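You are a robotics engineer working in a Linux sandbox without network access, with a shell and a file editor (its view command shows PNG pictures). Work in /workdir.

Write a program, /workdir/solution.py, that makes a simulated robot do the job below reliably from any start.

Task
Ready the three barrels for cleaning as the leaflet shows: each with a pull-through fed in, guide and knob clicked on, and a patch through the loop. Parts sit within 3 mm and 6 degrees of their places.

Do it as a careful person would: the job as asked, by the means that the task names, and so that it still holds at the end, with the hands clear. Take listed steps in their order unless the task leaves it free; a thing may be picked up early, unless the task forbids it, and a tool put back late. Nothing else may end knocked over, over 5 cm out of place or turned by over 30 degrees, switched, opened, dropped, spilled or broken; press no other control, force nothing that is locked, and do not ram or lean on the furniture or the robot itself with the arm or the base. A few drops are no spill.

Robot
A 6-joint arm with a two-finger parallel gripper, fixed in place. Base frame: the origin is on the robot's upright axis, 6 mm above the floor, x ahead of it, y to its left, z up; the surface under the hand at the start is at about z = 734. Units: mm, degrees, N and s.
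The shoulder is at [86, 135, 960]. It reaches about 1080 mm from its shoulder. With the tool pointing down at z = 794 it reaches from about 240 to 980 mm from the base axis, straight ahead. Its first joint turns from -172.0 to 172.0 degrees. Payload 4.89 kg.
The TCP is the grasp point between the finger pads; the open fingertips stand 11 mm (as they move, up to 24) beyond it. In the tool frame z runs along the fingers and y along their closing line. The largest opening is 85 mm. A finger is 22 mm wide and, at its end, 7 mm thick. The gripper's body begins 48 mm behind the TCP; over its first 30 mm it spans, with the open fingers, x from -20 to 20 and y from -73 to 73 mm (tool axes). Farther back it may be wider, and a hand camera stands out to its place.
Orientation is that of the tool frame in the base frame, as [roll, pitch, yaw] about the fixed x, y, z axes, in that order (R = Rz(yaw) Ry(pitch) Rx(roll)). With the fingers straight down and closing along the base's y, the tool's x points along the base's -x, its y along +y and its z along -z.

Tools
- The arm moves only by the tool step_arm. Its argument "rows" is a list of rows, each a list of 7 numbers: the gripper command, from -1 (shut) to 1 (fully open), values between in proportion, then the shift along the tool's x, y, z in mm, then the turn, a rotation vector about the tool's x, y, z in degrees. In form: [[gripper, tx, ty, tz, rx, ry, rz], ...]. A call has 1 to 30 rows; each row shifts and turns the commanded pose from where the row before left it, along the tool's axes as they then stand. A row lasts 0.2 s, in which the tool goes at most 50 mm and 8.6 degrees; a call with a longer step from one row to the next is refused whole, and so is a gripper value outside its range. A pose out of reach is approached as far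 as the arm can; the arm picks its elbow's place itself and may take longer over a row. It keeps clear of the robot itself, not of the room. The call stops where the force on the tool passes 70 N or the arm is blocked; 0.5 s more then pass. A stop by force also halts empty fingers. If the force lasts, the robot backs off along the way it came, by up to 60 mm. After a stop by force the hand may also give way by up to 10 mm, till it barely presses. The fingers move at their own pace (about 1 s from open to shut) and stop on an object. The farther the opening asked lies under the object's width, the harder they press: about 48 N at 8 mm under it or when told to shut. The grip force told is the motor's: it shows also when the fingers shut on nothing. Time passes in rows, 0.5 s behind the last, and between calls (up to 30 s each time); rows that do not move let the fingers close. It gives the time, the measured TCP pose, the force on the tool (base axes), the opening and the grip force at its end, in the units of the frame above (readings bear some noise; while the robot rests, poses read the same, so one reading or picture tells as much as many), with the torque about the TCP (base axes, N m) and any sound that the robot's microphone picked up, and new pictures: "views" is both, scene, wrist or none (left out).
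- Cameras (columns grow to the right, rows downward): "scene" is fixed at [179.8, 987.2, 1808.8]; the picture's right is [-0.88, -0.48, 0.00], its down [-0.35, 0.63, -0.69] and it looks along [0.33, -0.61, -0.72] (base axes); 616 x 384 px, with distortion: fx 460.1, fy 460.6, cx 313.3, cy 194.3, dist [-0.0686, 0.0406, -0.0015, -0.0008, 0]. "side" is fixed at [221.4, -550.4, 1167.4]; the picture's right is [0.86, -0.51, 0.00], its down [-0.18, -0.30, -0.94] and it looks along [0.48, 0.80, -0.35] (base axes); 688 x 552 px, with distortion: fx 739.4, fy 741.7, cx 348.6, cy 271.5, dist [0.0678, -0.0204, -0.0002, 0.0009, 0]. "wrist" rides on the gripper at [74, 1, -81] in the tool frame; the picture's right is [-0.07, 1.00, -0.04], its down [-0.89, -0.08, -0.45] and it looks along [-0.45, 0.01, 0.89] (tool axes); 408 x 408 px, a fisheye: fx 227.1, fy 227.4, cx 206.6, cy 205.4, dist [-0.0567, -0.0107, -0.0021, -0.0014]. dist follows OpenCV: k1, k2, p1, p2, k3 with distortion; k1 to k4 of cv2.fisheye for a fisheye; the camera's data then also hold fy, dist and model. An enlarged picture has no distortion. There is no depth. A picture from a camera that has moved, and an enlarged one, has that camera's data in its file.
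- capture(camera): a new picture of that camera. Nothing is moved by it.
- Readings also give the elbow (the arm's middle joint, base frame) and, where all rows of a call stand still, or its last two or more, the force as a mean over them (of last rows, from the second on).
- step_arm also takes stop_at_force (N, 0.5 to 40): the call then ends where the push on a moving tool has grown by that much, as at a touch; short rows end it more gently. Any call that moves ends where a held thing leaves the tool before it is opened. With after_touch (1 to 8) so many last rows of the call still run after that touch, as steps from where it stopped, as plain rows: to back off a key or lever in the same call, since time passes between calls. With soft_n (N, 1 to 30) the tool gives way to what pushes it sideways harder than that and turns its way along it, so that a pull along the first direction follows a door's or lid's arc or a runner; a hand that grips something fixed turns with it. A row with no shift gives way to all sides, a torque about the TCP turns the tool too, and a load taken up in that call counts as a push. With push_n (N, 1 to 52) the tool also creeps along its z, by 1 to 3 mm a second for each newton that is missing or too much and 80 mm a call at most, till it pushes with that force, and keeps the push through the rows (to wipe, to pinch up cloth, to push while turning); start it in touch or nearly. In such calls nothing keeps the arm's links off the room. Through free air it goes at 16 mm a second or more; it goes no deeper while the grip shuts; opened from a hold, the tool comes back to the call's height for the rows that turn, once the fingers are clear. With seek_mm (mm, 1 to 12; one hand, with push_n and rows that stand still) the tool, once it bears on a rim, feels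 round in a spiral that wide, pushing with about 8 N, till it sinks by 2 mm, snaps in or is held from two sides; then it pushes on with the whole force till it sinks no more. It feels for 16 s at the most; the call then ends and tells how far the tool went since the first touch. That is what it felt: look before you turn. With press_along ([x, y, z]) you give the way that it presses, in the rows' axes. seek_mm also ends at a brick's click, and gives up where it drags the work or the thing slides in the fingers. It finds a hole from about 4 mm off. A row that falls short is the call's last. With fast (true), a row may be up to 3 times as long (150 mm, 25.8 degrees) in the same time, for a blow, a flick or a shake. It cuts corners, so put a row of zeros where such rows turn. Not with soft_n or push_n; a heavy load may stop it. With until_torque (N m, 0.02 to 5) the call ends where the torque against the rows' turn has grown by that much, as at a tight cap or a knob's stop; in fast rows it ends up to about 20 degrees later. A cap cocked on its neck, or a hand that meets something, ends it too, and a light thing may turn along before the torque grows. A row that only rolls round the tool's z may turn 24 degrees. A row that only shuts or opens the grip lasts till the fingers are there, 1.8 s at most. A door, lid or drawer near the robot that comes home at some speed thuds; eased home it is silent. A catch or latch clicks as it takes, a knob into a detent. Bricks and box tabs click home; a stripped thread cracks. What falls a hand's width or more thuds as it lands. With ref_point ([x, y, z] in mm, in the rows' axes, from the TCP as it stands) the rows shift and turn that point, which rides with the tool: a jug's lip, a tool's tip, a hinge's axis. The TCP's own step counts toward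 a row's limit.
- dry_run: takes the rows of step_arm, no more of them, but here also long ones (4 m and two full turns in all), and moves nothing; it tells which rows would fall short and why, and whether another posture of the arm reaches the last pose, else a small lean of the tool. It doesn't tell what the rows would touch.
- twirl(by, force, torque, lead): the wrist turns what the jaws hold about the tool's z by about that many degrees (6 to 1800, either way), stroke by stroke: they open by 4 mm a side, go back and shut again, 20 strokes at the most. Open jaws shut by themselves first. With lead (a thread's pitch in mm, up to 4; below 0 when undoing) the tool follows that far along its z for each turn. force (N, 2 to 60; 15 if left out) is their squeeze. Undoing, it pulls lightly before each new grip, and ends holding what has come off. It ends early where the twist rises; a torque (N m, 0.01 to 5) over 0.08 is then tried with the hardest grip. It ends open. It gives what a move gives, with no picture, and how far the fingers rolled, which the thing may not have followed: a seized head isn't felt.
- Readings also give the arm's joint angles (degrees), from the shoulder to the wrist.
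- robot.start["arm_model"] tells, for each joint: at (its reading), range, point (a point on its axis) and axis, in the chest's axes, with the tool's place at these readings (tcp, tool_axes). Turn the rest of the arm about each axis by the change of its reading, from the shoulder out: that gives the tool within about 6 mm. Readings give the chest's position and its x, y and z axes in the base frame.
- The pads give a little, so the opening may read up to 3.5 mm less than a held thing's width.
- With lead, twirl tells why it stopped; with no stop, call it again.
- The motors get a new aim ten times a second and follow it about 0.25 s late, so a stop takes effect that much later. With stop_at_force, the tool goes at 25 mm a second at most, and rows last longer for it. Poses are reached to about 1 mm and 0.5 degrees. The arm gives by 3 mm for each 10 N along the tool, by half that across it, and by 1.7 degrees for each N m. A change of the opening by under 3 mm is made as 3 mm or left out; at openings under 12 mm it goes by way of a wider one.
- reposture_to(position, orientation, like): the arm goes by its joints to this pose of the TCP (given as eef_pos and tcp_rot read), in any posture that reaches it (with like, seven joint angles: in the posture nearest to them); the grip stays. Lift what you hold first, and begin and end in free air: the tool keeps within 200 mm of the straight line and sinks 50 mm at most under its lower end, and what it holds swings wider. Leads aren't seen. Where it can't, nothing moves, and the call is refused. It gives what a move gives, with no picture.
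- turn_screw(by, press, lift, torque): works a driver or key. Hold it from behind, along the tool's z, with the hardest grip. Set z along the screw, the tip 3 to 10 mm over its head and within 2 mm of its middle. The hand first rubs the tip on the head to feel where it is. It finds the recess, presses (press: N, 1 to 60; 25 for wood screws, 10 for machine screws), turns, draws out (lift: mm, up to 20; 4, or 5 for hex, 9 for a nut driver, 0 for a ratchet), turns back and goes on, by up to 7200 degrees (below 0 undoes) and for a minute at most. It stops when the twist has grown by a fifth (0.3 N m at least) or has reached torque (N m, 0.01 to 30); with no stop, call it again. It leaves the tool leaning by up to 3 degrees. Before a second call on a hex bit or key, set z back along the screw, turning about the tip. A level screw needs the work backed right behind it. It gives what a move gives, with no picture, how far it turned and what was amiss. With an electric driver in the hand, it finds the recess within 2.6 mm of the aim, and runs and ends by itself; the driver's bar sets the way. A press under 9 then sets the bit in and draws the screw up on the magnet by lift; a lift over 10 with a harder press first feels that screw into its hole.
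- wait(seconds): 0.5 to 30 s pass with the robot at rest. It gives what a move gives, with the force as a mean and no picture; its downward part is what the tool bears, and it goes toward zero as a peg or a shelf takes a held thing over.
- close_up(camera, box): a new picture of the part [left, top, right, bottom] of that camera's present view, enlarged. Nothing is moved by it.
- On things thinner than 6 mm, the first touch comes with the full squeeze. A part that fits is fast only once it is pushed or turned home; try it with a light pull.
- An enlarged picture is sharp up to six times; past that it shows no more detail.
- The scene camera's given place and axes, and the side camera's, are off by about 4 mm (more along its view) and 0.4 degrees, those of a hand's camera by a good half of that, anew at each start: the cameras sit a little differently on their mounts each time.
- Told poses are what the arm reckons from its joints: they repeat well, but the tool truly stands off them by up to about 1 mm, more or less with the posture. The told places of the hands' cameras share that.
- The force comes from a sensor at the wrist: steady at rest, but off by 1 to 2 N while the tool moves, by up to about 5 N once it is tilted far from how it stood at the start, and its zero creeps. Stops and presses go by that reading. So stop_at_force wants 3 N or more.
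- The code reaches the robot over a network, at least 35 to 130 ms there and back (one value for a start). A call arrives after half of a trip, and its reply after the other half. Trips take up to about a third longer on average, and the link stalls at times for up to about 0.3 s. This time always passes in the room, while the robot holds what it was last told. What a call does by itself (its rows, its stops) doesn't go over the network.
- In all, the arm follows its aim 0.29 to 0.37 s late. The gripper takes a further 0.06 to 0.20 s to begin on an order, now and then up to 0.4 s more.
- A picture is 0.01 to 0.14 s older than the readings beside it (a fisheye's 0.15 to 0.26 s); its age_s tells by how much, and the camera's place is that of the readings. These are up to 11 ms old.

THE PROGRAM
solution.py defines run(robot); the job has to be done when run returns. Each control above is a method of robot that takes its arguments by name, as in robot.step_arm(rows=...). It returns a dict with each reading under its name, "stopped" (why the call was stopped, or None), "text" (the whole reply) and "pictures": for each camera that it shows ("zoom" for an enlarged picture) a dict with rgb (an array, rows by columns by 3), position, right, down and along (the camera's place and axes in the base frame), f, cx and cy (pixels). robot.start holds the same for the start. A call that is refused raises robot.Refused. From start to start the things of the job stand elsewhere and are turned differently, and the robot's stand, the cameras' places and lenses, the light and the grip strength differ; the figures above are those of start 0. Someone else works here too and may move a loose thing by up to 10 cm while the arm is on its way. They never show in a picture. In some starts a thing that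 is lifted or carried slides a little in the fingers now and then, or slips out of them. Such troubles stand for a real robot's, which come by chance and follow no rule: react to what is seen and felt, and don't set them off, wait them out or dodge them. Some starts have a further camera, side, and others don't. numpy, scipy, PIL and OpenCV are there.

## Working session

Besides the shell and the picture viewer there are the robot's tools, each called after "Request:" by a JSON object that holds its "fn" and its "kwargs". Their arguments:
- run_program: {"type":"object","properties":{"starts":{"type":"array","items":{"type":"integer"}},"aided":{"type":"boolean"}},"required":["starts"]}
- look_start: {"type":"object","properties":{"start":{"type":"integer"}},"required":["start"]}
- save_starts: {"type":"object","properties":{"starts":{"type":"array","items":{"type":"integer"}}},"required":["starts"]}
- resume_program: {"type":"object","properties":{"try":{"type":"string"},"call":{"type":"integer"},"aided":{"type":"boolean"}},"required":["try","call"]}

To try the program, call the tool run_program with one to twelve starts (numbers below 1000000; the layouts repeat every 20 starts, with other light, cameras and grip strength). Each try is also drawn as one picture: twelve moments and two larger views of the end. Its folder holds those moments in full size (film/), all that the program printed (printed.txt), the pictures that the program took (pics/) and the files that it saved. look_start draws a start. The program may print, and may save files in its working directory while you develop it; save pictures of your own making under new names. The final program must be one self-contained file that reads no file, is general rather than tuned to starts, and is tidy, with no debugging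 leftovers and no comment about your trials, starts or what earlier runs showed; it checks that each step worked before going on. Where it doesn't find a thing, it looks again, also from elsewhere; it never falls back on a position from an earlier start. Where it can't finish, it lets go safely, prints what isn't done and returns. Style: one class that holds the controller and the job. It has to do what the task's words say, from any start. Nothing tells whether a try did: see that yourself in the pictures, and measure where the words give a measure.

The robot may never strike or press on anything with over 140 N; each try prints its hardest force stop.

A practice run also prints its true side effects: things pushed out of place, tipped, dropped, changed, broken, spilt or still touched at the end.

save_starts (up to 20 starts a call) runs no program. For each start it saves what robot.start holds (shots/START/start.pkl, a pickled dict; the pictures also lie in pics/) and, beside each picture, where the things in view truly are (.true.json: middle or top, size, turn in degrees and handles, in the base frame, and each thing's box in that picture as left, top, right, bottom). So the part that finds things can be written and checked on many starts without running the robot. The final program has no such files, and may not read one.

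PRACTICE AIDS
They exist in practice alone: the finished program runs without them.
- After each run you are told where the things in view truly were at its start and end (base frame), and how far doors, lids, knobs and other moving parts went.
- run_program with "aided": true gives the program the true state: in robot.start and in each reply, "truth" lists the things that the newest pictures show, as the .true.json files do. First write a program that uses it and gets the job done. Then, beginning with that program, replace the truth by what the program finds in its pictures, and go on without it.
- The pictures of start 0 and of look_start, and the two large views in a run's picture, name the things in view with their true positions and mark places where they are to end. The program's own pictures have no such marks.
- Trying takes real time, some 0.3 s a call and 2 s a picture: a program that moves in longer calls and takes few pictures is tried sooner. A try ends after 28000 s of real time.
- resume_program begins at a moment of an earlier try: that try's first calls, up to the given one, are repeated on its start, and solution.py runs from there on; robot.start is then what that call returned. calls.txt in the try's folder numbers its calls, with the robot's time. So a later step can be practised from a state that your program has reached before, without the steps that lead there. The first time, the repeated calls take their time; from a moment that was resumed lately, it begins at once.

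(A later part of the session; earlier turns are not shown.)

Request:
{"fn": "run_program", "kwargs": {"starts": [157,158,159,160,165,167,170,171,181,182,184,203], "aided": false}}

```text
start 157: the program ran to its end; ended at 1073 s after 740 calls; force stops 0; side effects: none; picture: runs/063_start157/film.png
truly, at the start (base frame, mm): cleaning stand middle [717.0, 205.0, 757.0], turned -80.0 degrees; pistol barrel middle [619.0, 511.0, 756.0], turned -83.0 degrees; pull-through middle [521.0, 183.0, 756.0], turned 178.0 degrees; rolled patch middle [544.0, -66.0, 767.0], turned 15.0 degrees; pistol barrel middle [673.0, 518.0, 756.0], turned -83.0 degrees; pull-through middle [553.0, 182.0, 756.0], turned 178.0 degrees; rolled patch middle [555.0, -108.0, 767.0], turned -54.0 degrees; pistol barrel middle [728.0, 524.0, 756.0], turned -83.0 degrees; pull-through middle [586.0, 181.0, 756.0], turned -2.0 degrees; rolled patch middle [544.0, -163.0, 767.0], turned 133.0 degrees; bore guide middle [684.0, -42.0, 751.0], turned -113.0 degrees; pull knob middle [493.0, 538.0, 751.0], turned -168.0 degrees; bore guide middle [731.0, -62.0, 751.0], turned -113.0 degrees; pull knob middle [508.0, 476.0, 751.0], turned 13.0 degrees; bore guide middle [778.0, -82.0, 751.0], turned -113.0 degrees; pull knob middle [521.0, 413.0, 751.0], turned -166.0 degrees
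truly, at the end (base frame, mm): cleaning stand middle [717.0, 205.0, 757.0], turned -80.0 degrees; pistol barrel middle [768.0, 233.0, 774.0], turned -79.0 degrees; pull-through middle [772.0, 207.0, 777.0], turned -170.0 degrees; rolled patch middle [799.0, 64.0, 779.0], turned 17.0 degrees; pistol barrel middle [714.0, 223.0, 774.0], turned -80.0 degrees; pull-through middle [719.0, 197.0, 777.0], turned -170.0 degrees; rolled patch middle [745.0, 54.0, 779.0], turned -51.0 degrees; pistol barrel middle [660.0, 213.0, 774.0], turned -80.0 degrees; pull-through middle [665.0, 187.0, 777.0], turned 11.0 degrees; rolled patch middle [691.0, 44.0, 779.0], turned 131.0 degrees; bore guide middle [787.0, 128.0, 779.0], turned -51.0 degrees; pull knob middle [634.0, 347.0, 777.0], turned 172.0 degrees; bore guide middle [733.0, 118.0, 779.0], turned -139.0 degrees; pull knob middle [689.0, 358.0, 777.0], turned 37.0 degrees; bore guide middle [679.0, 108.0, 779.0], turned -120.0 degrees; pull knob middle [743.0, 368.0, 777.0], turned 33.0 degrees

start 158: the program ran to its end; ended at 2607 s after 1501 calls; force stops 0; side effects: none; picture: runs/063_start158/film.png
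truly, at the start (base frame, mm): cleaning stand middle [784.0, 48.0, 764.0], turned -98.0 degrees; pistol barrel middle [750.0, 395.0, 763.0], turned -88.0 degrees; pull-through middle [604.0, 51.0, 764.0], turned -10.0 degrees; rolled patch middle [567.0, -161.0, 774.0], turned -125.0 degrees; pistol barrel middle [798.0, 397.0, 763.0], turned -88.0 degrees; pull-through middle [631.0, 47.0, 764.0], turned 170.0 degrees; rolled patch middle [586.0, -215.0, 774.0], turned -137.0 degrees; pistol barrel middle [846.0, 399.0, 763.0], turned -88.0 degrees; pull-through middle [658.0, 42.0, 764.0], turned 170.0 degrees; rolled patch middle [564.0, -236.0, 774.0], turned 104.0 degrees; bore guide middle [677.0, 429.0, 759.0], turned 168.0 degrees; pull knob middle [767.0, -229.0, 761.0], turned -96.0 degrees; bore guide middle [666.0, 376.0, 759.0], turned 168.0 degrees; pull knob middle [824.0, -229.0, 761.0], turned -96.0 degrees; bore guide middle [654.0, 323.0, 759.0], turned 168.0 degrees; pull knob middle [881.0, -230.0, 761.0], turned -96.0 degrees
truly, at the end (base frame, mm): cleaning stand middle [785.0, 51.0, 764.0], turned -98.0 degrees; pistol barrel middle [835.0, 61.0, 779.0], turned -98.0 degrees; pull-through middle [831.0, 38.0, 783.0], turned 168.0 degrees; rolled patch middle [814.0, -90.0, 784.0], turned -122.0 degrees; pistol barrel middle [787.0, 67.0, 779.0], turned -98.0 degrees; pull-through middle [784.0, 45.0, 782.0], turned 171.0 degrees; rolled patch middle [586.0, -215.0, 774.0], turned -137.0 degrees; pistol barrel middle [739.0, 73.0, 779.0], turned -98.0 degrees; pull-through middle [736.0, 51.0, 782.0], turned 171.0 degrees; rolled patch middle [766.0, -82.0, 784.0], turned 92.0 degrees; bore guide middle [726.0, -19.0, 784.0], turned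 -55.0 degrees; pull knob middle [851.0, 180.0, 782.0], turned 172.0 degrees; bore guide middle [774.0, -26.0, 784.0], turned -102.0 degrees; pull knob middle [804.0, 187.0, 782.0], turned 74.0 degrees; bore guide middle [822.0, -32.0, 784.0], turned -107.0 degrees; pull knob middle [756.0, 193.0, 782.0], turned 64.0 degrees
Mishap: the fingers missed the patch.
Mishap: stopped in row 8: the held thing left the tool; the commanded pose is now the measured one.
Mishap: the fingers met something on their way.
Mishap: the patch has moved.
Mishap: the fingers met something on their way.
Mishap: the patch has moved.
Mishap: the fingers met something on their way.
Mishap: the patch has moved.
Mishap: the fingers met something on their way.
Mishap: the fingers met something on their way.
Mishap: the fingers missed the patch.
Mishap: the patch has moved.
Mishap: the fingers missed the patch.
Mishap: the fingers missed the patch.
Mishap: the fingers missed the patch.
Mishap: the fingers missed the patch.
Not done: patch in 1 of the 3 lanes.

start 159: the program ran to its end; ended at 1106 s after 783 calls; force stops 0; side effects: none; picture: runs/063_start159/film.png
truly, at the start (base frame, mm): cleaning stand middle [824.0, 95.0, 769.0], turned -89.0 degrees; pistol barrel middle [759.0, 457.0, 768.0], turned -86.0 degrees; pull-through middle [604.0, 159.0, 769.0], turned 0.0 degrees; rolled patch middle [702.0, -144.0, 779.0], turned -149.0 degrees; pistol barrel middle [810.0, 461.0, 768.0], turned -86.0 degrees; pull-through middle [634.0, 159.0, 769.0], turned 0.0 degrees; rolled patch middle [668.0, -196.0, 779.0], turned 144.0 degrees; pistol barrel middle [861.0, 465.0, 768.0], turned -86.0 degrees; pull-through middle [663.0, 159.0, 769.0], turned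 0.0 degrees; rolled patch middle [684.0, -216.0, 779.0], turned 81.0 degrees; bore guide middle [770.0, -170.0, 765.0], turned 103.0 degrees; pull knob middle [659.0, 516.0, 764.0], turned 8.0 degrees; bore guide middle [819.0, -159.0, 765.0], turned 103.0 degrees; pull knob middle [672.0, 459.0, 764.0], turned 8.0 degrees; bore guide middle [868.0, -147.0, 765.0], turned 103.0 degrees; pull knob middle [685.0, 402.0, 764.0], turned 8.0 degrees
truly, at the end (base frame, mm): cleaning stand middle [824.0, 95.0, 769.0], turned -89.0 degrees; pistol barrel middle [874.0, 111.0, 785.0], turned -89.0 degrees; pull-through middle [875.0, 87.0, 788.0], turned 1.0 degrees; rolled patch middle [826.0, -49.0, 790.0], turned -148.0 degrees; pistol barrel middle [823.0, 112.0, 785.0], turned -90.0 degrees; pull-through middle [824.0, 87.0, 788.0], turned 1.0 degrees; rolled patch middle [877.0, -48.0, 790.0], turned 144.0 degrees; pistol barrel middle [772.0, 111.0, 785.0], turned -89.0 degrees; pull-through middle [773.0, 86.0, 788.0], turned 2.0 degrees; rolled patch middle [775.0, -50.0, 790.0], turned 80.0 degrees; bore guide middle [876.0, 12.0, 790.0], turned -178.0 degrees; pull knob middle [770.0, 239.0, 788.0], turned 168.0 degrees; bore guide middle [824.0, 12.0, 790.0], turned -149.0 degrees; pull knob middle [822.0, 239.0, 788.0], turned 148.0 degrees; bore guide middle [774.0, 12.0, 790.0], turned -129.0 degrees; pull knob middle [872.0, 239.0, 788.0], turned 91.0 degrees
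Mishap: stopped in row 4: the held thing left the tool; the commanded pose is now the measured one.

start 160: the program ran to its end; ended at 1196 s after 801 calls; force stops 0; side effects: none; picture: runs/063_start160/film.png
truly, at the start (base frame, mm): cleaning stand middle [753.0, 162.0, 758.0], turned -103.0 degrees; pistol barrel middle [667.0, 471.0, 757.0], turned -86.0 degrees; pull-through middle [557.0, 161.0, 757.0], turned 1.0 degrees; rolled patch middle [569.0, -37.0, 768.0], turned -85.0 degrees; pistol barrel middle [710.0, 472.0, 757.0], turned -92.0 degrees; pull-through middle [585.0, 161.0, 757.0], turned -179.0 degrees; rolled patch middle [588.0, -94.0, 768.0], turned 24.0 degrees; pistol barrel middle [772.0, 492.0, 757.0], turned -84.0 degrees; pull-through middle [616.0, 162.0, 757.0], turned 1.0 degrees; rolled patch middle [611.0, -144.0, 768.0], turned 24.0 degrees; bore guide middle [657.0, -105.0, 753.0], turned -81.0 degrees; pull knob middle [578.0, 480.0, 754.0], turned 124.0 degrees; bore guide middle [707.0, -97.0, 753.0], turned -81.0 degrees; pull knob middle [569.0, 423.0, 754.0], turned 170.0 degrees; bore guide middle [757.0, -89.0, 753.0], turned -81.0 degrees; pull knob middle [561.0, 366.0, 754.0], turned 170.0 degrees
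truly, at the end (base frame, mm): cleaning stand middle [753.0, 162.0, 758.0], turned -103.0 degrees; pistol barrel middle [807.0, 168.0, 774.0], turned -103.0 degrees; pull-through middle [801.0, 143.0, 777.0], turned -12.0 degrees; rolled patch middle [722.0, 21.0, 779.0], turned -83.0 degrees; pistol barrel middle [756.0, 179.0, 774.0], turned -103.0 degrees; pull-through middle [751.0, 154.0, 777.0], turned 167.0 degrees; rolled patch middle [671.0, 31.0, 779.0], turned 24.0 degrees; pistol barrel middle [706.0, 190.0, 774.0], turned -103.0 degrees; pull-through middle [700.0, 165.0, 777.0], turned -12.0 degrees; rolled patch middle [772.0, 10.0, 779.0], turned 27.0 degrees; bore guide middle [785.0, 70.0, 779.0], turned 170.0 degrees; pull knob middle [734.0, 315.0, 777.0], turned 142.0 degrees; bore guide middle [734.0, 81.0, 779.0], turned -155.0 degrees; pull knob middle [784.0, 304.0, 777.0], turned 50.0 degrees; bore guide middle [684.0, 92.0, 779.0], turned -50.0 degrees; pull knob middle [835.0, 293.0, 777.0], turned 150.0 degrees
Mishap: the pull-through does not go into the bore.

start 165: the program ran to its end; ended at 1174 s after 822 calls; force stops 0; side effects: none; picture: runs/063_start165/film.png
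truly, at the start (base frame, mm): cleaning stand middle [843.0, 253.0, 774.0], turned -83.0 degrees; pistol barrel middle [801.0, 574.0, 773.0], turned -88.0 degrees; pull-through middle [657.0, 264.0, 774.0], turned -177.0 degrees; rolled patch middle [666.0, 67.0, 785.0], turned 42.0 degrees; pistol barrel middle [855.0, 576.0, 773.0], turned -88.0 degrees; pull-through middle [690.0, 265.0, 774.0], turned 3.0 degrees; rolled patch middle [648.0, 8.0, 785.0], turned 19.0 degrees; pistol barrel middle [910.0, 577.0, 773.0], turned -88.0 degrees; pull-through middle [721.0, 267.0, 774.0], turned 3.0 degrees; rolled patch middle [663.0, -34.0, 785.0], turned -168.0 degrees; bore guide middle [751.0, -86.0, 769.0], turned -76.0 degrees; pull knob middle [685.0, 611.0, 769.0], turned -1.0 degrees; bore guide middle [682.0, 499.0, 769.0], turned -159.0 degrees; pull knob middle [683.0, 555.0, 769.0], turned -1.0 degrees; bore guide middle [848.0, -43.0, 769.0], turned -56.0 degrees; pull knob middle [800.0, -64.0, 769.0], turned 115.0 degrees
truly, at the end (base frame, mm): cleaning stand middle [843.0, 253.0, 774.0], turned -83.0 degrees; pistol barrel middle [895.0, 277.0, 791.0], turned -83.0 degrees; pull-through middle [899.0, 250.0, 795.0], turned -174.0 degrees; rolled patch middle [806.0, 95.0, 796.0], turned 31.0 degrees; pistol barrel middle [841.0, 270.0, 791.0], turned -83.0 degrees; pull-through middle [844.0, 244.0, 795.0], turned 7.0 degrees; rolled patch middle [915.0, 108.0, 796.0], turned 21.0 degrees; pistol barrel middle [786.0, 265.0, 791.0], turned -83.0 degrees; pull-through middle [789.0, 239.0, 795.0], turned 7.0 degrees; rolled patch middle [860.0, 102.0, 796.0], turned -166.0 degrees; bore guide middle [907.0, 172.0, 796.0], turned -50.0 degrees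; pull knob middle [771.0, 400.0, 794.0], turned 135.0 degrees; bore guide middle [799.0, 160.0, 796.0], turned -55.0 degrees; pull knob middle [826.0, 405.0, 794.0], turned 144.0 degrees; bore guide middle [853.0, 165.0, 796.0], turned -149.0 degrees; pull knob middle [879.0, 411.0, 794.0], turned 50.0 degrees
Mishap: the patch does not go through the loop into the cup.

start 167: the program ran to its end; ended at 1261 s after 864 calls; force stops 0; side effects: none; picture: runs/063_start167/film.png
truly, at the start (base frame, mm): cleaning stand middle [792.0, 200.0, 767.0], turned -98.0 degrees; pistol barrel middle [693.0, 515.0, 766.0], turned -101.0 degrees; pull-through middle [570.0, 216.0, 766.0], turned 173.0 degrees; rolled patch middle [569.0, -44.0, 777.0], turned 18.0 degrees; pistol barrel middle [743.0, 505.0, 766.0], turned -101.0 degrees; pull-through middle [599.0, 212.0, 766.0], turned 173.0 degrees; rolled patch middle [551.0, -58.0, 777.0], turned -71.0 degrees; pistol barrel middle [793.0, 495.0, 766.0], turned -101.0 degrees; pull-through middle [629.0, 208.0, 766.0], turned -7.0 degrees; rolled patch middle [549.0, -99.0, 777.0], turned 18.0 degrees; bore guide middle [734.0, -81.0, 761.0], turned -87.0 degrees; pull knob middle [610.0, 576.0, 763.0], turned 179.0 degrees; bore guide middle [788.0, -77.0, 761.0], turned -87.0 degrees; pull knob middle [611.0, 519.0, 763.0], turned 65.0 degrees; bore guide middle [842.0, -74.0, 761.0], turned -87.0 degrees; pull knob middle [612.0, 462.0, 763.0], turned 179.0 degrees
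truly, at the end (base frame, mm): cleaning stand middle [792.0, 200.0, 767.0], turned -98.0 degrees; pistol barrel middle [845.0, 210.0, 782.0], turned -98.0 degrees; pull-through middle [842.0, 185.0, 786.0], turned -8.0 degrees; rolled patch middle [720.0, 64.0, 788.0], turned 20.0 degrees; pistol barrel middle [794.0, 217.0, 782.0], turned -98.0 degrees; pull-through middle [791.0, 193.0, 786.0], turned -8.0 degrees; rolled patch middle [821.0, 50.0, 788.0], turned -72.0 degrees; pistol barrel middle [743.0, 224.0, 782.0], turned -98.0 degrees; pull-through middle [739.0, 199.0, 786.0], turned -8.0 degrees; rolled patch middle [770.0, 58.0, 788.0], turned 21.0 degrees; bore guide middle [831.0, 111.0, 788.0], turned -122.0 degrees; pull knob middle [864.0, 336.0, 785.0], turned 89.0 degrees; bore guide middle [780.0, 119.0, 788.0], turned -124.0 degrees; pull knob middle [762.0, 350.0, 785.0], turned 31.0 degrees; bore guide middle [729.0, 126.0, 788.0], turned -21.0 degrees; pull knob middle [813.0, 344.0, 785.0], turned -8.0 degrees
Mishap: the patch does not go through the loop into the cup.

start 170: the program ran to its end; ended at 2519 s after 1441 calls; force stops 0; side effects: none; picture: runs/063_start170/film.png
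truly, at the start (base frame, mm): cleaning stand middle [834.0, 283.0, 766.0], turned -78.0 degrees; pistol barrel middle [732.0, 543.0, 765.0], turned -71.0 degrees; pull-through middle [661.0, 241.0, 765.0], turned -163.0 degrees; rolled patch middle [701.0, -14.0, 775.0], turned 15.0 degrees; pistol barrel middle [778.0, 560.0, 765.0], turned -71.0 degrees; pull-through middle [689.0, 250.0, 765.0], turned 17.0 degrees; rolled patch middle [721.0, -51.0, 775.0], turned 141.0 degrees; pistol barrel middle [824.0, 576.0, 765.0], turned -71.0 degrees; pull-through middle [716.0, 258.0, 765.0], turned 17.0 degrees; rolled patch middle [722.0, -84.0, 775.0], turned 119.0 degrees; bore guide middle [874.0, 22.0, 762.0], turned -97.0 degrees; pull knob middle [650.0, 651.0, 762.0], turned -19.0 degrees; bore guide middle [927.0, 16.0, 762.0], turned -97.0 degrees; pull knob middle [631.0, 594.0, 762.0], turned -19.0 degrees; bore guide middle [980.0, 10.0, 762.0], turned -97.0 degrees; pull knob middle [612.0, 537.0, 762.0], turned -19.0 degrees
truly, at the end (base frame, mm): cleaning stand middle [831.0, 267.0, 766.0], turned -82.0 degrees; pistol barrel middle [939.0, 304.0, 753.0], turned -178.0 degrees; pull-through middle [945.0, 271.0, 753.0], turned -176.0 degrees; rolled patch middle [850.0, 133.0, 786.0], turned 16.0 degrees; pistol barrel middle [829.0, 283.0, 781.0], turned -82.0 degrees; pull-through middle [832.0, 260.0, 784.0], turned 9.0 degrees; rolled patch middle [803.0, 125.0, 786.0], turned 143.0 degrees; pistol barrel middle [781.0, 276.0, 781.0], turned -82.0 degrees; pull-through middle [785.0, 253.0, 784.0], turned 9.0 degrees; rolled patch middle [722.0, -84.0, 775.0], turned 119.0 degrees; bore guide middle [948.0, 210.0, 754.0], turned -177.0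 degrees; pull knob middle [764.0, 396.0, 784.0], turned 156.0 degrees; bore guide middle [841.0, 190.0, 786.0], turned -111.0 degrees; pull knob middle [812.0, 402.0, 784.0], turned -18.0 degrees; bore guide middle [794.0, 183.0, 786.0], turned 2.0 degrees; pull knob middle [938.0, 415.0, 754.0], turned 1.0 degrees
Mishap: the pull-through does not go into the bore.
Mishap: the knob is not at its place.
Mishap: the tip does not go into the knob.
Mishap: the loop is not over the cup.
Mishap: the loop is not over the cup.
Mishap: the barrel is not at its place.
Mishap: the knob is not at its place.
Mishap: the loop is not over the cup.
Mishap: the loop is not over the cup.
Mishap: the loop is not over the cup.
Mishap: the barrel is not at its place.
Mishap: no barrel is to be seen.
Mishap: no barrel is to be seen.
Not done: barrel in 1 of the 3 lanes.
Not done: guide in 1 of the 3 lanes.
Not done: pull-through in 1 of the 3 lanes.
Not done: knob in 1 of the 3 lanes.
Not done: patch in 1 of the 3 lanes.

start 171: the program ran to its end; ended at 1102 s after 754 calls; force stops 0; side effects: none; picture: runs/063_start171/film.png
truly, at the start (base frame, mm): cleaning stand middle [806.0, 86.0, 759.0], turned -87.0 degrees; pistol barrel middle [780.0, 438.0, 758.0], turned -95.0 degrees; pull-through middle [612.0, 111.0, 759.0], turned -5.0 degrees; rolled patch middle [642.0, -135.0, 769.0], turned 179.0 degrees; pistol barrel middle [831.0, 446.0, 758.0], turned -94.0 degrees; pull-through middle [639.0, 108.0, 759.0], turned 175.0 degrees; rolled patch middle [686.0, -185.0, 769.0], turned -37.0 degrees; pistol barrel middle [879.0, 443.0, 758.0], turned -94.0 degrees; pull-through middle [667.0, 106.0, 759.0], turned -5.0 degrees; rolled patch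 middle [704.0, -215.0, 769.0], turned -151.0 degrees; bore guide middle [753.0, -171.0, 755.0], turned -122.0 degrees; pull knob middle [655.0, 503.0, 755.0], turned 175.0 degrees; bore guide middle [803.0, -162.0, 755.0], turned -80.0 degrees; pull knob middle [651.0, 453.0, 755.0], turned 173.0 degrees; bore guide middle [852.0, -153.0, 755.0], turned -170.0 degrees; pull knob middle [642.0, 388.0, 755.0], turned 173.0 degrees
truly, at the end (base frame, mm): cleaning stand middle [806.0, 86.0, 759.0], turned -87.0 degrees; pistol barrel middle [853.0, 105.0, 774.0], turned -87.0 degrees; pull-through middle [855.0, 81.0, 778.0], turned 4.0 degrees; rolled patch middle [862.0, -46.0, 779.0], turned -176.0 degrees; pistol barrel middle [805.0, 102.0, 774.0], turned -87.0 degrees; pull-through middle [807.0, 79.0, 778.0], turned -177.0 degrees; rolled patch middle [814.0, -49.0, 779.0], turned -36.0 degrees; pistol barrel middle [757.0, 100.0, 774.0], turned -87.0 degrees; pull-through middle [758.0, 76.0, 778.0], turned 4.0 degrees; rolled patch middle [766.0, -52.0, 779.0], turned -146.0 degrees; bore guide middle [859.0, 11.0, 779.0], turned -171.0 degrees; pull knob middle [750.0, 219.0, 777.0], turned 170.0 degrees; bore guide middle [810.0, 9.0, 779.0], turned -40.0 degrees; pull knob middle [798.0, 222.0, 777.0], turned 106.0 degrees; bore guide middle [761.0, 6.0, 779.0], turned 0.0 degrees; pull knob middle [847.0, 225.0, 777.0], turned 166.0 degrees

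start 181: the program ran to its end; ended at 1118 s after 782 calls; force stops 0; side effects: none; picture: runs/063_start181/film.png
truly, at the start (base frame, mm): cleaning stand middle [815.0, 237.0, 762.0], turned -90.0 degrees; pistol barrel middle [763.0, 555.0, 761.0], turned -98.0 degrees; pull-through middle [655.0, 202.0, 761.0], turned 2.0 degrees; rolled patch middle [643.0, 11.0, 771.0], turned -120.0 degrees; pistol barrel middle [812.0, 548.0, 761.0], turned -98.0 degrees; pull-through middle [684.0, 203.0, 761.0], turned 2.0 degrees; rolled patch middle [641.0, -27.0, 771.0], turned -168.0 degrees; pistol barrel middle [861.0, 541.0, 761.0], turned -98.0 degrees; pull-through middle [712.0, 204.0, 761.0], turned 2.0 degrees; rolled patch middle [643.0, -67.0, 771.0], turned 56.0 degrees; bore guide middle [734.0, -115.0, 756.0], turned 120.0 degrees; pull knob middle [622.0, 560.0, 757.0], turned 179.0 degrees; bore guide middle [781.0, -88.0, 756.0], turned 120.0 degrees; pull knob middle [621.0, 516.0, 757.0], turned 179.0 degrees; bore guide middle [829.0, -60.0, 756.0], turned 120.0 degrees; pull knob middle [620.0, 433.0, 757.0], turned 179.0 degrees
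truly, at the end (base frame, mm): cleaning stand middle [815.0, 237.0, 762.0], turned -90.0 degrees; pistol barrel middle [865.0, 254.0, 777.0], turned -90.0 degrees; pull-through middle [815.0, 229.0, 780.0], turned 1.0 degrees; rolled patch middle [816.0, 98.0, 782.0], turned -125.0 degrees; pistol barrel middle [815.0, 254.0, 777.0], turned -90.0 degrees; pull-through middle [865.0, 229.0, 780.0], turned 1.0 degrees; rolled patch middle [865.0, 99.0, 782.0], turned -164.0 degrees; pistol barrel middle [765.0, 253.0, 777.0], turned -90.0 degrees; pull-through middle [766.0, 228.0, 780.0], turned 1.0 degrees; rolled patch middle [766.0, 97.0, 782.0], turned 54.0 degrees; bore guide middle [865.0, 157.0, 782.0], turned -58.0 degrees; pull knob middle [765.0, 376.0, 780.0], turned 112.0 degrees; bore guide middle [815.0, 157.0, 782.0], turned -169.0 degrees; pull knob middle [815.0, 377.0, 780.0], turned 26.0 degrees; bore guide middle [765.0, 156.0, 782.0], turned -72.0 degrees; pull knob middle [865.0, 377.0, 780.0], turned 92.0 degrees

start 182: the program ran to its end; ended at 1195 s after 825 calls; force stops 0; side effects: none; picture: runs/063_start182/film.png
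truly, at the start (base frame, mm): cleaning stand middle [841.0, 234.0, 756.0], turned -91.0 degrees; pistol barrel middle [811.0, 560.0, 755.0], turned -92.0 degrees; pull-through middle [663.0, 246.0, 756.0], turned -179.0 degrees; rolled patch middle [708.0, -11.0, 767.0], turned -132.0 degrees; pistol barrel middle [872.0, 544.0, 755.0], turned -88.0 degrees; pull-through middle [696.0, 247.0, 756.0], turned 1.0 degrees; rolled patch middle [709.0, -35.0, 767.0], turned 89.0 degrees; pistol barrel middle [923.0, 557.0, 755.0], turned -92.0 degrees; pull-through middle [729.0, 247.0, 756.0], turned 1.0 degrees; rolled patch middle [726.0, -96.0, 767.0], turned -158.0 degrees; bore guide middle [659.0, 584.0, 749.0], turned -168.0 degrees; pull knob middle [798.0, -38.0, 752.0], turned 18.0 degrees; bore guide middle [670.0, 529.0, 749.0], turned -168.0 degrees; pull knob middle [855.0, -29.0, 752.0], turned 100.0 degrees; bore guide middle [681.0, 474.0, 749.0], turned -168.0 degrees; pull knob middle [912.0, -21.0, 752.0], turned 100.0 degrees
truly, at the end (base frame, mm): cleaning stand middle [841.0, 234.0, 756.0], turned -91.0 degrees; pistol barrel middle [897.0, 252.0, 773.0], turned -91.0 degrees; pull-through middle [896.0, 225.0, 777.0], turned 178.0 degrees; rolled patch middle [893.0, 76.0, 779.0], turned -133.0 degrees; pistol barrel middle [841.0, 252.0, 773.0], turned -91.0 degrees; pull-through middle [840.0, 225.0, 777.0], turned -1.0 degrees; rolled patch middle [837.0, 77.0, 779.0], turned 87.0 degrees; pistol barrel middle [785.0, 254.0, 773.0], turned -91.0 degrees; pull-through middle [784.0, 227.0, 777.0], turned -1.0 degrees; rolled patch middle [782.0, 78.0, 779.0], turned -160.0 degrees; bore guide middle [783.0, 145.0, 779.0], turned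 -150.0 degrees; pull knob middle [900.0, 391.0, 777.0], turned 68.0 degrees; bore guide middle [839.0, 144.0, 779.0], turned -41.0 degrees; pull knob middle [844.0, 392.0, 777.0], turned 92.0 degrees; bore guide middle [895.0, 143.0, 779.0], turned -142.0 degrees; pull knob middle [788.0, 394.0, 777.0], turned 144.0 degrees
Mishap: the pull-through does not go into the bore.

start 184: the program ran to its end; ended at 1050 s after 725 calls; force stops 0; side effects: none; picture: runs/063_start184/film.png
truly, at the start (base frame, mm): cleaning stand middle [860.0, 193.0, 761.0], turned -82.0 degrees; pistol barrel middle [827.0, 490.0, 760.0], turned -75.0 degrees; pull-through middle [683.0, 161.0, 761.0], turned 176.0 degrees; rolled patch middle [705.0, -62.0, 771.0], turned -66.0 degrees; pistol barrel middle [874.0, 502.0, 760.0], turned -75.0 degrees; pull-through middle [711.0, 159.0, 761.0], turned 176.0 degrees; rolled patch middle [662.0, -109.0, 771.0], turned 178.0 degrees; pistol barrel middle [921.0, 515.0, 760.0], turned -75.0 degrees; pull-through middle [740.0, 157.0, 761.0], turned -4.0 degrees; rolled patch middle [692.0, -125.0, 771.0], turned 16.0 degrees; bore guide middle [709.0, 615.0, 757.0], turned 8.0 degrees; pull knob middle [777.0, -114.0, 758.0], turned 124.0 degrees; bore guide middle [716.0, 562.0, 757.0], turned 6.0 degrees; pull knob middle [828.0, -81.0, 758.0], turned 124.0 degrees; bore guide middle [723.0, 509.0, 757.0], turned 8.0 degrees; pull knob middle [878.0, -48.0, 758.0], turned 124.0 degrees
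truly, at the end (base frame, mm): cleaning stand middle [860.0, 193.0, 761.0], turned -82.0 degrees; pistol barrel middle [906.0, 214.0, 776.0], turned -82.0 degrees; pull-through middle [910.0, 191.0, 780.0], turned -173.0 degrees; rolled patch middle [829.0, 50.0, 781.0], turned -67.0 degrees; pistol barrel middle [857.0, 209.0, 776.0], turned -82.0 degrees; pull-through middle [860.0, 185.0, 780.0], turned -173.0 degrees; rolled patch middle [925.0, 65.0, 781.0], turned 178.0 degrees; pistol barrel middle [809.0, 201.0, 776.0], turned -82.0 degrees; pull-through middle [812.0, 178.0, 780.0], turned 8.0 degrees; rolled patch middle [877.0, 57.0, 781.0], turned 17.0 degrees; bore guide middle [821.0, 108.0, 781.0], turned -169.0 degrees; pull knob middle [890.0, 334.0, 779.0], turned 117.0 degrees; bore guide middle [870.0, 115.0, 781.0], turned -72.0 degrees; pull knob middle [841.0, 328.0, 779.0], turned 123.0 degrees; bore guide middle [919.0, 121.0, 781.0], turned -139.0 degrees; pull knob middle [793.0, 321.0, 779.0], turned 142.0 degrees

start 203: the program ran to its end; ended at 1053 s after 734 calls; force stops 0; side effects: none; picture: runs/063_start203/film.png
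truly, at the start (base frame, mm): cleaning stand middle [792.0, 230.0, 766.0], turned -79.0 degrees; pistol barrel middle [688.0, 510.0, 764.0], turned -76.0 degrees; pull-through middle [606.0, 156.0, 765.0], turned 2.0 degrees; rolled patch middle [697.0, -60.0, 775.0], turned 39.0 degrees; pistol barrel middle [735.0, 522.0, 764.0], turned -76.0 degrees; pull-through middle [635.0, 157.0, 765.0], turned 2.0 degrees; rolled patch middle [698.0, -84.0, 775.0], turned 176.0 degrees; pistol barrel middle [783.0, 533.0, 764.0], turned -76.0 degrees; pull-through middle [663.0, 158.0, 765.0], turned 2.0 degrees; rolled patch middle [695.0, -141.0, 775.0], turned -44.0 degrees; bore guide middle [813.0, -119.0, 761.0], turned 83.0 degrees; pull knob middle [611.0, 551.0, 762.0], turned -177.0 degrees; bore guide middle [866.0, -105.0, 760.0], turned -81.0 degrees; pull knob middle [614.0, 488.0, 762.0], turned -177.0 degrees; bore guide middle [920.0, -96.0, 760.0], turned -81.0 degrees; pull knob middle [617.0, 426.0, 762.0], turned -177.0 degrees
truly, at the end (base frame, mm): cleaning stand middle [792.0, 230.0, 766.0], turned -79.0 degrees; pistol barrel middle [837.0, 256.0, 780.0], turned -79.0 degrees; pull-through middle [842.0, 233.0, 784.0], turned 12.0 degrees; rolled patch middle [867.0, 105.0, 785.0], turned 41.0 degrees; pistol barrel middle [789.0, 246.0, 780.0], turned -79.0 degrees; pull-through middle [794.0, 223.0, 784.0], turned 12.0 degrees; rolled patch middle [819.0, 96.0, 785.0], turned 173.0 degrees; pistol barrel middle [742.0, 237.0, 780.0], turned -79.0 degrees; pull-through middle [746.0, 214.0, 784.0], turned 12.0 degrees; rolled patch middle [772.0, 87.0, 785.0], turned -44.0 degrees; bore guide middle [855.0, 163.0, 786.0], turned -105.0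 degrees; pull knob middle [718.0, 357.0, 783.0], turned 148.0 degrees; bore guide middle [808.0, 153.0, 786.0], turned -50.0 degrees; pull knob middle [765.0, 366.0, 783.0], turned 145.0 degrees; bore guide middle [760.0, 144.0, 786.0], turned -104.0 degrees; pull knob middle [814.0, 375.0, 783.0], turned 126.0 degrees
```

View /workdir/runs/063_start170/film.png

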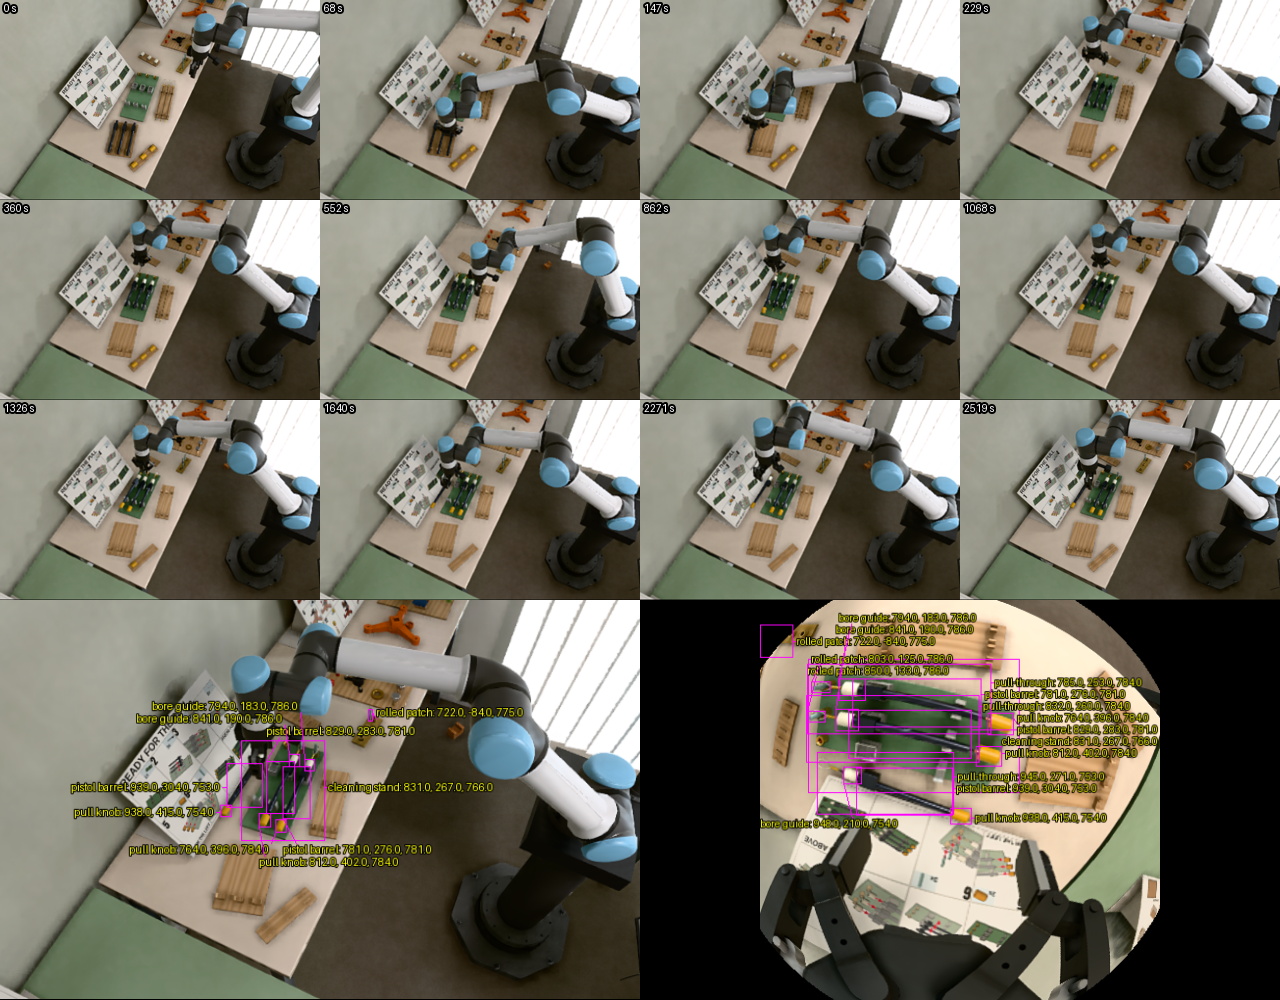

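View /workdir/runs/063_start158/film.png

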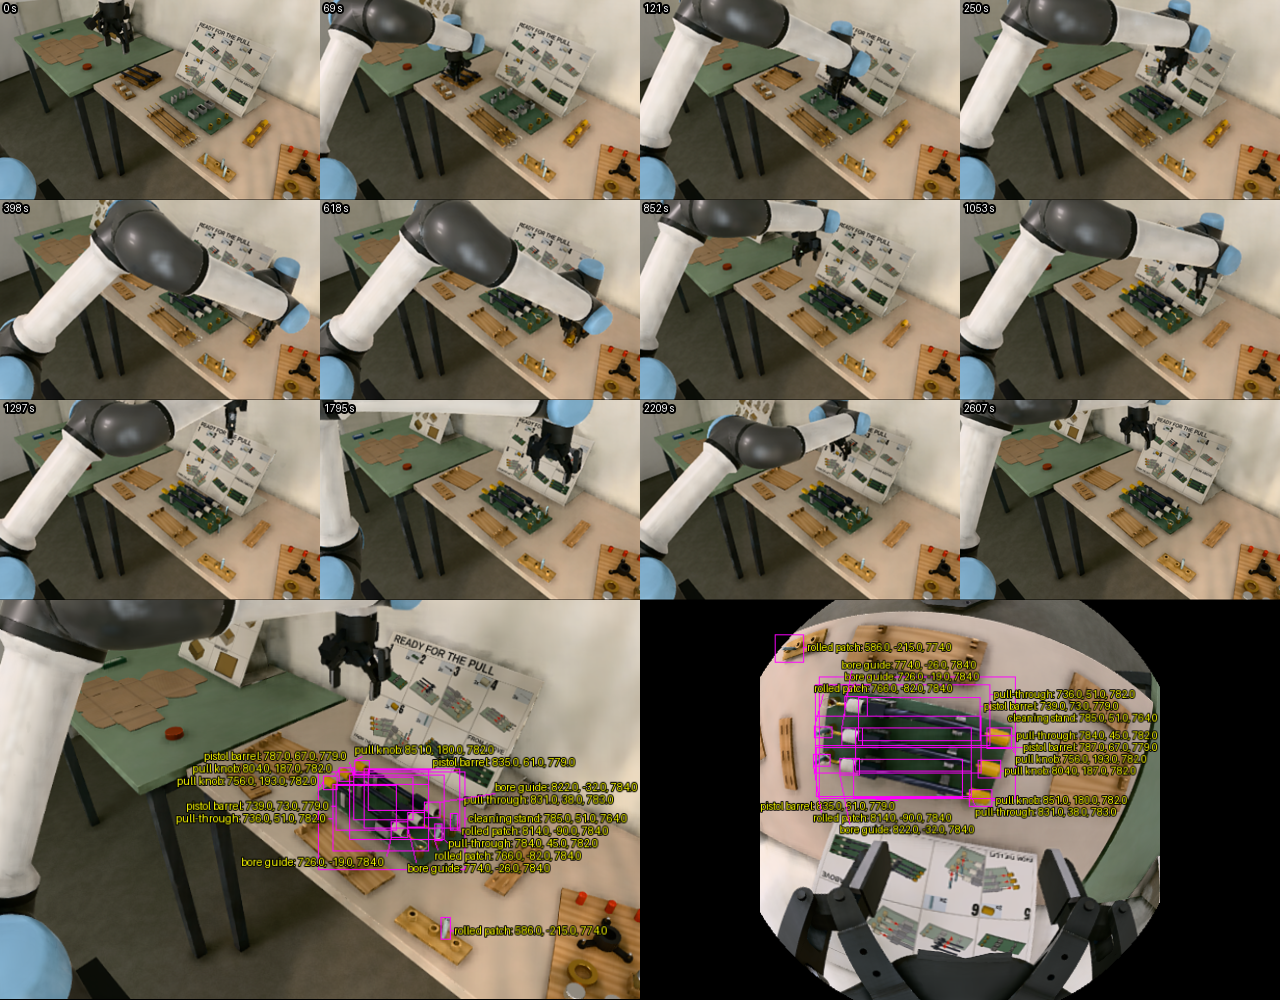

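```bash
cd /workdir && ls runs/063_start170 && ls runs/063_start170/pics | wc -l && head -c 1500 runs/063_start170/calls.txt; echo; cat dev.py; cat mont.py ed.py
```

```text
calls.txt
film
film.png
pics
printed.txt
solution.py
1186
1 3.0 s step_arm
2 3.1 s close_up
3 5.1 s step_arm
4 5.2 s close_up
5 7.2 s step_arm
6 7.3 s close_up
7 9.3 s step_arm
8 9.4 s close_up
9 11.4 s step_arm
10 11.5 s close_up
11 13.5 s step_arm
12 13.6 s close_up
13 15.6 s step_arm
14 15.7 s close_up
15 17.7 s step_arm
16 17.8 s close_up
17 19.8 s step_arm
18 19.9 s close_up
19 21.9 s step_arm
20 22.0 s close_up
21 29.1 s step_arm
22 29.2 s close_up
23 32.6 s step_arm
24 32.7 s close_up
25 36.1 s step_arm
26 36.2 s close_up
27 38.7 s step_arm
28 38.7 s close_up
29 39.2 s close_up
30 55.5 s step_arm
31 55.6 s close_up
32 55.7 s close_up
33 59.3 s step_arm
34 59.4 s close_up
35 59.4 s close_up
36 62.0 s step_arm
37 62.1 s close_up
38 62.1 s close_up
39 65.7 s step_arm
40 66.7 s step_arm
41 67.7 s step_arm
42 68.8 s step_arm
43 70.6 s step_arm
44 70.6 s close_up
45 70.8 s close_up
46 72.3 s step_arm
47 73.3 s step_arm
48 75.8 s step_arm
49 75.8 s close_up
50 77.4 s step_arm
51 77.4 s close_up
52 79.9 s step_arm
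53 80.0 s close_up
54 81.1 s step_arm
55 82.1 s step_arm
56 83.1 s step_arm
57 85.0 s step_arm
58 86.4 s step_arm
59 86.4 s close_up
60 88.0 s step_arm
61 89.2 s step_arm
62 90.0 s step_arm
63 92.6 s step_arm
64 92.7 s close_up
65 92.8 s close_up
66 96.4 s step_arm
67 96.4 s close_up
68 96.5 s close_up
69 99.2 s step_arm
70 99.3 s close_up
71 99.3 s close_up
72 102.6 s step_arm
73 102.6 s close_up
74 102.7 s close_up
75 105.2 s step_arm
76 105.3 s close_up
77 105.3 s close_up
78 108.9 s step_arm
79 109.9 s step_arm
80 111.8


# ================================================================ development harness
import pickle, time, traceback, os
np.set_printoptions(precision=1, suppress=True, linewidth=200)
NAMES={'stand':'cleaning stand','barrel':'pistol barrel','pull-through':'pull-through','guide':'bore guide','knob':'pull knob','patch':'rolled patch'}
LOG=open('log.txt','w'); MOV=open('moves.txt','w'); DEV=Record(calls=0,pics=0,truth=None,n=0,clock=0,fits=[],cands=[],rev=[],drop=None)
def log(*a):
    print('%3d %4.0f'%(DEV.calls,DEV.clock),*a,file=LOG,flush=True)
class Spy:
    def __init__(s,r): s.r=r; s.start=r.start; s.Refused=r.Refused
    def __getattr__(s,n):
        def f(**k):
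            o=getattr(s.r,n)(**k); DEV.calls+=1; DEV.clock=o.get('clock',DEV.clock); DEV.last=o
            if o.get('truth'): DEV.truth=o['truth']
            if n=='close_up': DEV.pics+=1
            if 'joint angles' in o:
                T=pose(o['eef_pos'],Rotation.from_euler('xyz',o['tcp_rot'],degrees=True).as_matrix()); a=arm_state(T); j=o['joint angles']
                if abs(a.roll-j[-1])>3 or abs(a.swivel-j[0])>3: log('   IK?',j,a)
            if 'eef_pos' in o: print(DEV.calls,o['eef_pos'],o['tcp_rot'],'F',o.get('mean force',o['force']),'M',o['moment'],'w',o['grip_width'],o['grip_force'],len(k.get('rows',[])),k.get('stop_at_force',''),file=MOV,flush=True)
            if o.get('stopped'): log('   STOP',o['stopped'][:60],'of',len(k.get('rows',[])),o['force'])
            for l in o['text'].split('\n'):
                if 'heard' in l or 'short' in l: log('   ',l[:150],o['force'])
            return o
        return f
_view_of=view_of
def view_of(picture,camera,blockers):
    v=_view_of(picture,camera,blockers); v.rgb=picture['rgb']; return v
_fit=fit
def fit(sightings,spread):
    q,m=_fit(sightings,spread); DEV.fits.append((m,sightings(q))); return q,m
def sheet(name,pairs):
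    ims=[]
    for part,v in pairs:
        im=v.rgb.copy(); p,t=visible_edges(part,v)
        for u in np.rint(project(v,apply(frame_of(part),p))).astype(int): im[u[1],u[0]]=(255,0,255)
        ims.append(cv2.resize(im,(408,408)))
    DEV.n+=1; f='d%03d_%s'%(DEV.n,name)
    if ims: cv2.imwrite(f+'.png',np.hstack(ims)[...,::-1])
    lite=lambda t:(t.kind,t.pose,t.scale)
    pickle.dump([(lite(p),dict(rgb=cv2.imencode('.png',v.rgb)[1],f=v.f,cx=v.centre[0],cy=v.centre[1]),v.camera,[lite(b)+(2*b.shape.solids[b.kind=='hand'].frame[1,3]-7.5,) for b in v.blockers if b.name is not p.name]) for p,v in pairs],open(f+'.pkl','wb'))
    return f
def err(p):
    T=[t for t in DEV.truth or [] if t['name']==NAMES[p.kind]]
    if not T: return ''
    c=apply(frame_of(p),{'barrel':(0,0,-5),'pull-through':(18,0,0),'stand':(0,0,24.5)}.get(p.kind,(0,0,0)))
    return 'err %s'%min((c-t['centre'] for t in T),key=norm)
def short(P): return '%s %s'%(P[:3,3],turn_vector(P[:3,:3]))
class Dev(Job):
    def find_stand(s):
        r=super().find_stand(); log('stand',short(s.stand.pose),'%.3f %.2f'%(s.stand.scale,s.stand.match)); return r
    def calibrate(s):
        DEV.fits=[]; m=s.mount
        try: super().calibrate()
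        finally: log('calib',short(s.stand.pose),'%.3f'%s.scale,'%.2f %.2f'%(DEV.fits[0][0],max(f[0] for f in DEV.fits[1:])),short(inv(m)@s.mount),err(s.stand),sheet('cal',DEV.fits[0][1]+max(DEV.fits[1:],key=lambda f:f[0])[1]))
    def take_stock(s,kinds,*a,**k):
        super().take_stock(kinds,*a,**k)
        for kind in kinds: log('stock',kind,*['%s %.2f'%(p.pose[:3,3],p.match) for p in s.loose if p.kind==kind])
    def inspect(s,part,*a,**k):
        DEV.fits=[]; r=super().inspect(part,*a,**k); m,pr=max(DEV.fits,key=lambda f:f[0]); p=r or (pr[0][0] if pr else part)
        log('glance' if k.get('afar') else 'inspect',part.kind,p.pose[:3,3],'%.2f/%d'%(r.match if r else -m,len(DEV.fits)),'by',short(inv(part.pose)@p.pose),err(p),sheet('ins',pr)); return r
    def follow_stand(s,lane,x):
        DEV.fits=[]; P=s.stand.pose; r=super().follow_stand(lane,x)
        log(' lane',r,*['%.2f'%f[0] for f in DEV.fits],short(inv(P)@s.stand.pose),*(['barrel',(inv(s.goal('barrel',lane))@s.placed['barrel',lane].pose)[:2,3]] if ('barrel',lane) in s.placed else []),sheet('lane',sum((f[1] for f in DEV.fits[-2:]),[]))); return r
    def see_rod(s,lane,low,*a):
        DEV.fits=[]; r=super().see_rod(lane,low,*a); m,pr=max(DEV.fits,key=lambda f:f[0]); E=s.error_of(ROD,lane)
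        log(' tip' if low<0 else ' loop',r,'%.2f'%m,E[:3,3],'roll %.0f'%roll_of(E),err(s.placed[ROD,lane]),'knob %s'%(inv(s.goal('knob',lane))@s.carried(s.tool).pose)[:3,3] if s.held else '',sheet('rod',pr)); return r
    def see_neck(s,lane):
        r=super().see_neck(lane); log(' neck %.1f'%r,err(s.placed[ROD,lane]),'knob %s'%(inv(s.goal('knob',lane))@s.carried(s.tool).pose)[:3,3] if s.held else ''); return r
    def see_knob(s,lane):
        r=super().see_knob(lane); log(' knob depth %.1f'%r,'%.2f'%s.placed['knob',lane].match,short(s.error_of('knob',lane))); return r
    def knob_aside(s,lane):
        DEV.fits=[]; r=super().knob_aside(lane); log('ASIDE',lane,'%.2f'%r,'m %.2f'%DEV.fits[0][0],'bore %.2f'%(inv(s.nominal('knob',lane))@s.goal('knob',lane))[1,3],'tilt %.0f'%tilt_of(s.tool),err(DEV.fits[0][1][0][0]),sheet('aside',DEV.fits[0][1])); return r
    def review(s):
        DEV.rev=[]; n=len(s.done); super().review(); log('REVIEW',n,'->',len(s.done),*['%d/%.1f'%(100*a,b) for a,b in DEV.rev])
    def lay_open(s,part): log(' lay_open'); return super().lay_open(part)
    def report(s,m): log('MISHAP',m); print(DEV.calls,m)
    def confirm(s,kind,lane):
        super().confirm(kind,lane); log('AT',kind,lane,short(s.error_of(kind,lane)))
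    def see_held(s,in_hand,*a):
        DEV.fits=[]; R=super().see_held(in_hand,*a); r=R.in_hand; wide=a[0][0]>1
        log(' wide' if wide else ' held','%.2f'%R.match,'SLID' if R.moved and a[0][1]>1 else '','w',s.width,(r-in_hand)[:3,3],turn_vector(r[:3,:3]@in_hand[:3,:3].T),err(s.carried(s.tool)),'' if wide else sheet('held',DEV.fits[0][1])); return R
    def plan_grasp(s,part,goal,**k):
        t=time.process_time(); g=super().plan_grasp(part,goal,**k)
        if g is None: log(' no grasp for roll %.0f -> %.0f  %.1fs'%(roll_of(part.pose),roll_of(goal),time.process_time()-t)); return g
        r=part.pose@g.on_part; log(' grasp','skew %.1f'%g.skew if g.skew else '',(inv(r)@part.pose)[:3,3],'tilt %.0f j6 %.0f room %.1f open %.0f back %.1f roll %.0f -> %.0f  %.1fs'%(tilt_of(r),arm_state(r).roll,s.room(r,g.opening),g.opening,g.back,roll_of(part.pose),roll_of(goal),time.process_time()-t)); return g
    def install(s,kind,lane):
        log('=====',kind,lane)
        lite=lambda t:(t.kind,t.pose,t.scale)
        pickle.dump(dict(mount=s.mount,white=s.white,opening=s.opening,lens=s.lens,stand=lite(s.stand),loose=[lite(p) for p in s.loose],placed={k:lite(p) for k,p in s.placed.items()},done=s.done,laid_out=[lite(p) for p in s.laid_out]),open('state%d.pkl'%DEV.calls,'wb'))
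        return super().install(kind,lane)
def resumed(robot,path):
    S=pickle.load(open('/workdir/runs/'+path,'rb')); r=Spy(robot); r.start=dict(r.start); r.start['pictures']={'wrist':S['lens']}
    if 'eef_pos' not in r.start: r.start.update({k:v for k,v in r.wait(seconds=0.5).items() if k!='pictures'})
    s=Dev(r); s.mount,s.white,s.opening=S['mount'],S['white'],S['opening']
    s.stand=thing(*S['stand']); s.loose=[changed(thing(*p),match=.8) for p in S['loose']]; s.placed={k:thing(*p) for k,p in S['placed'].items()}
    s.done=S.get('done',set(s.placed)); import glob; d=os.path.dirname('/workdir/runs/'+path)
    s.laid_out=[thing(*p) for p in S.get('laid_out') or pickle.load(open(min(glob.glob(d+'/state*'),key=lambda f:int(f.split('state')[1][:-4])),'rb'))['loose']]
    for p in s.loose: p.rank=-s.astray(p)
    return s
def truth(s,*kinds):
    s.robot.capture(camera='scene')
    return [np.array([*t['centre'],t['turn'] if 'turn' in t else 0]) for k in kinds for t in DEV.truth if t['name']==NAMES[k]]
def main(robot):
    s=Dev(Spy(robot)); s.run(); final(s)
def final(s):
    for lane in s.lanes():
        k=s.inspect(s.placed['knob',lane]); log('END',lane,(inv(s.nominal('knob',lane))@k.pose)[:3,3])
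def run(robot):
    t=time.time()
    try: main(robot)
    except Exception as e: log(traceback.format_exc()); print('EXC',repr(e))
    print('calls',DEV.calls,'pics',DEV.pics,'real %.0f cpu %.0f'%(time.time()-t,time.process_time()))
import sys,glob,numpy as np,cv2,os
from PIL import Image
def mont(files,out,cols=4,size=408):
    t=[]
    for f in files:
        im=np.array(Image.open(f).convert('RGB')); h,w=im.shape[:2]; k=size/max(h,w)
        im=cv2.resize(im,(round(w*k),round(h*k)),interpolation=cv2.INTER_AREA if k<1 else cv2.INTER_CUBIC); 
        cv2.putText(im,os.path.basename(f)[:-4],(3,14),0,0.5,(255,255,0),1); t.append(im)
    H=max(i.shape[0] for i in t)
    t=[np.pad(i,((0,H-i.shape[0]),(0,size-i.shape[1]),(0,0))) for i in t]
    while len(t)%cols: t.append(np.zeros_like(t[0]))
    Image.fromarray(np.vstack([np.hstack(t[i:i+cols]) for i in range(0,len(t),cols)])).save(out)
if __name__=='__main__':
    mont(sys.argv[3:],'/workdir/v/m.png',int(sys.argv[1]),int(sys.argv[2]))
class Ed:
    def __init__(s,f): s.f='/workdir/'+f; s.s=open(s.f).read()
    def __enter__(s): return s
    def __exit__(s,t,*a):
        if t is None: open(s.f,'w').write(s.s)
    def rep(s,a,b):
        assert s.s.count(a)==1,(s.s.count(a),a)
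        s.s=s.s.replace(a,b)
    def between(s,a,b,new):
        i=s.s.index(a); j=s.s.index(b,i) if b else len(s.s); s.s=s.s[:i]+new+s.s[j:]
```

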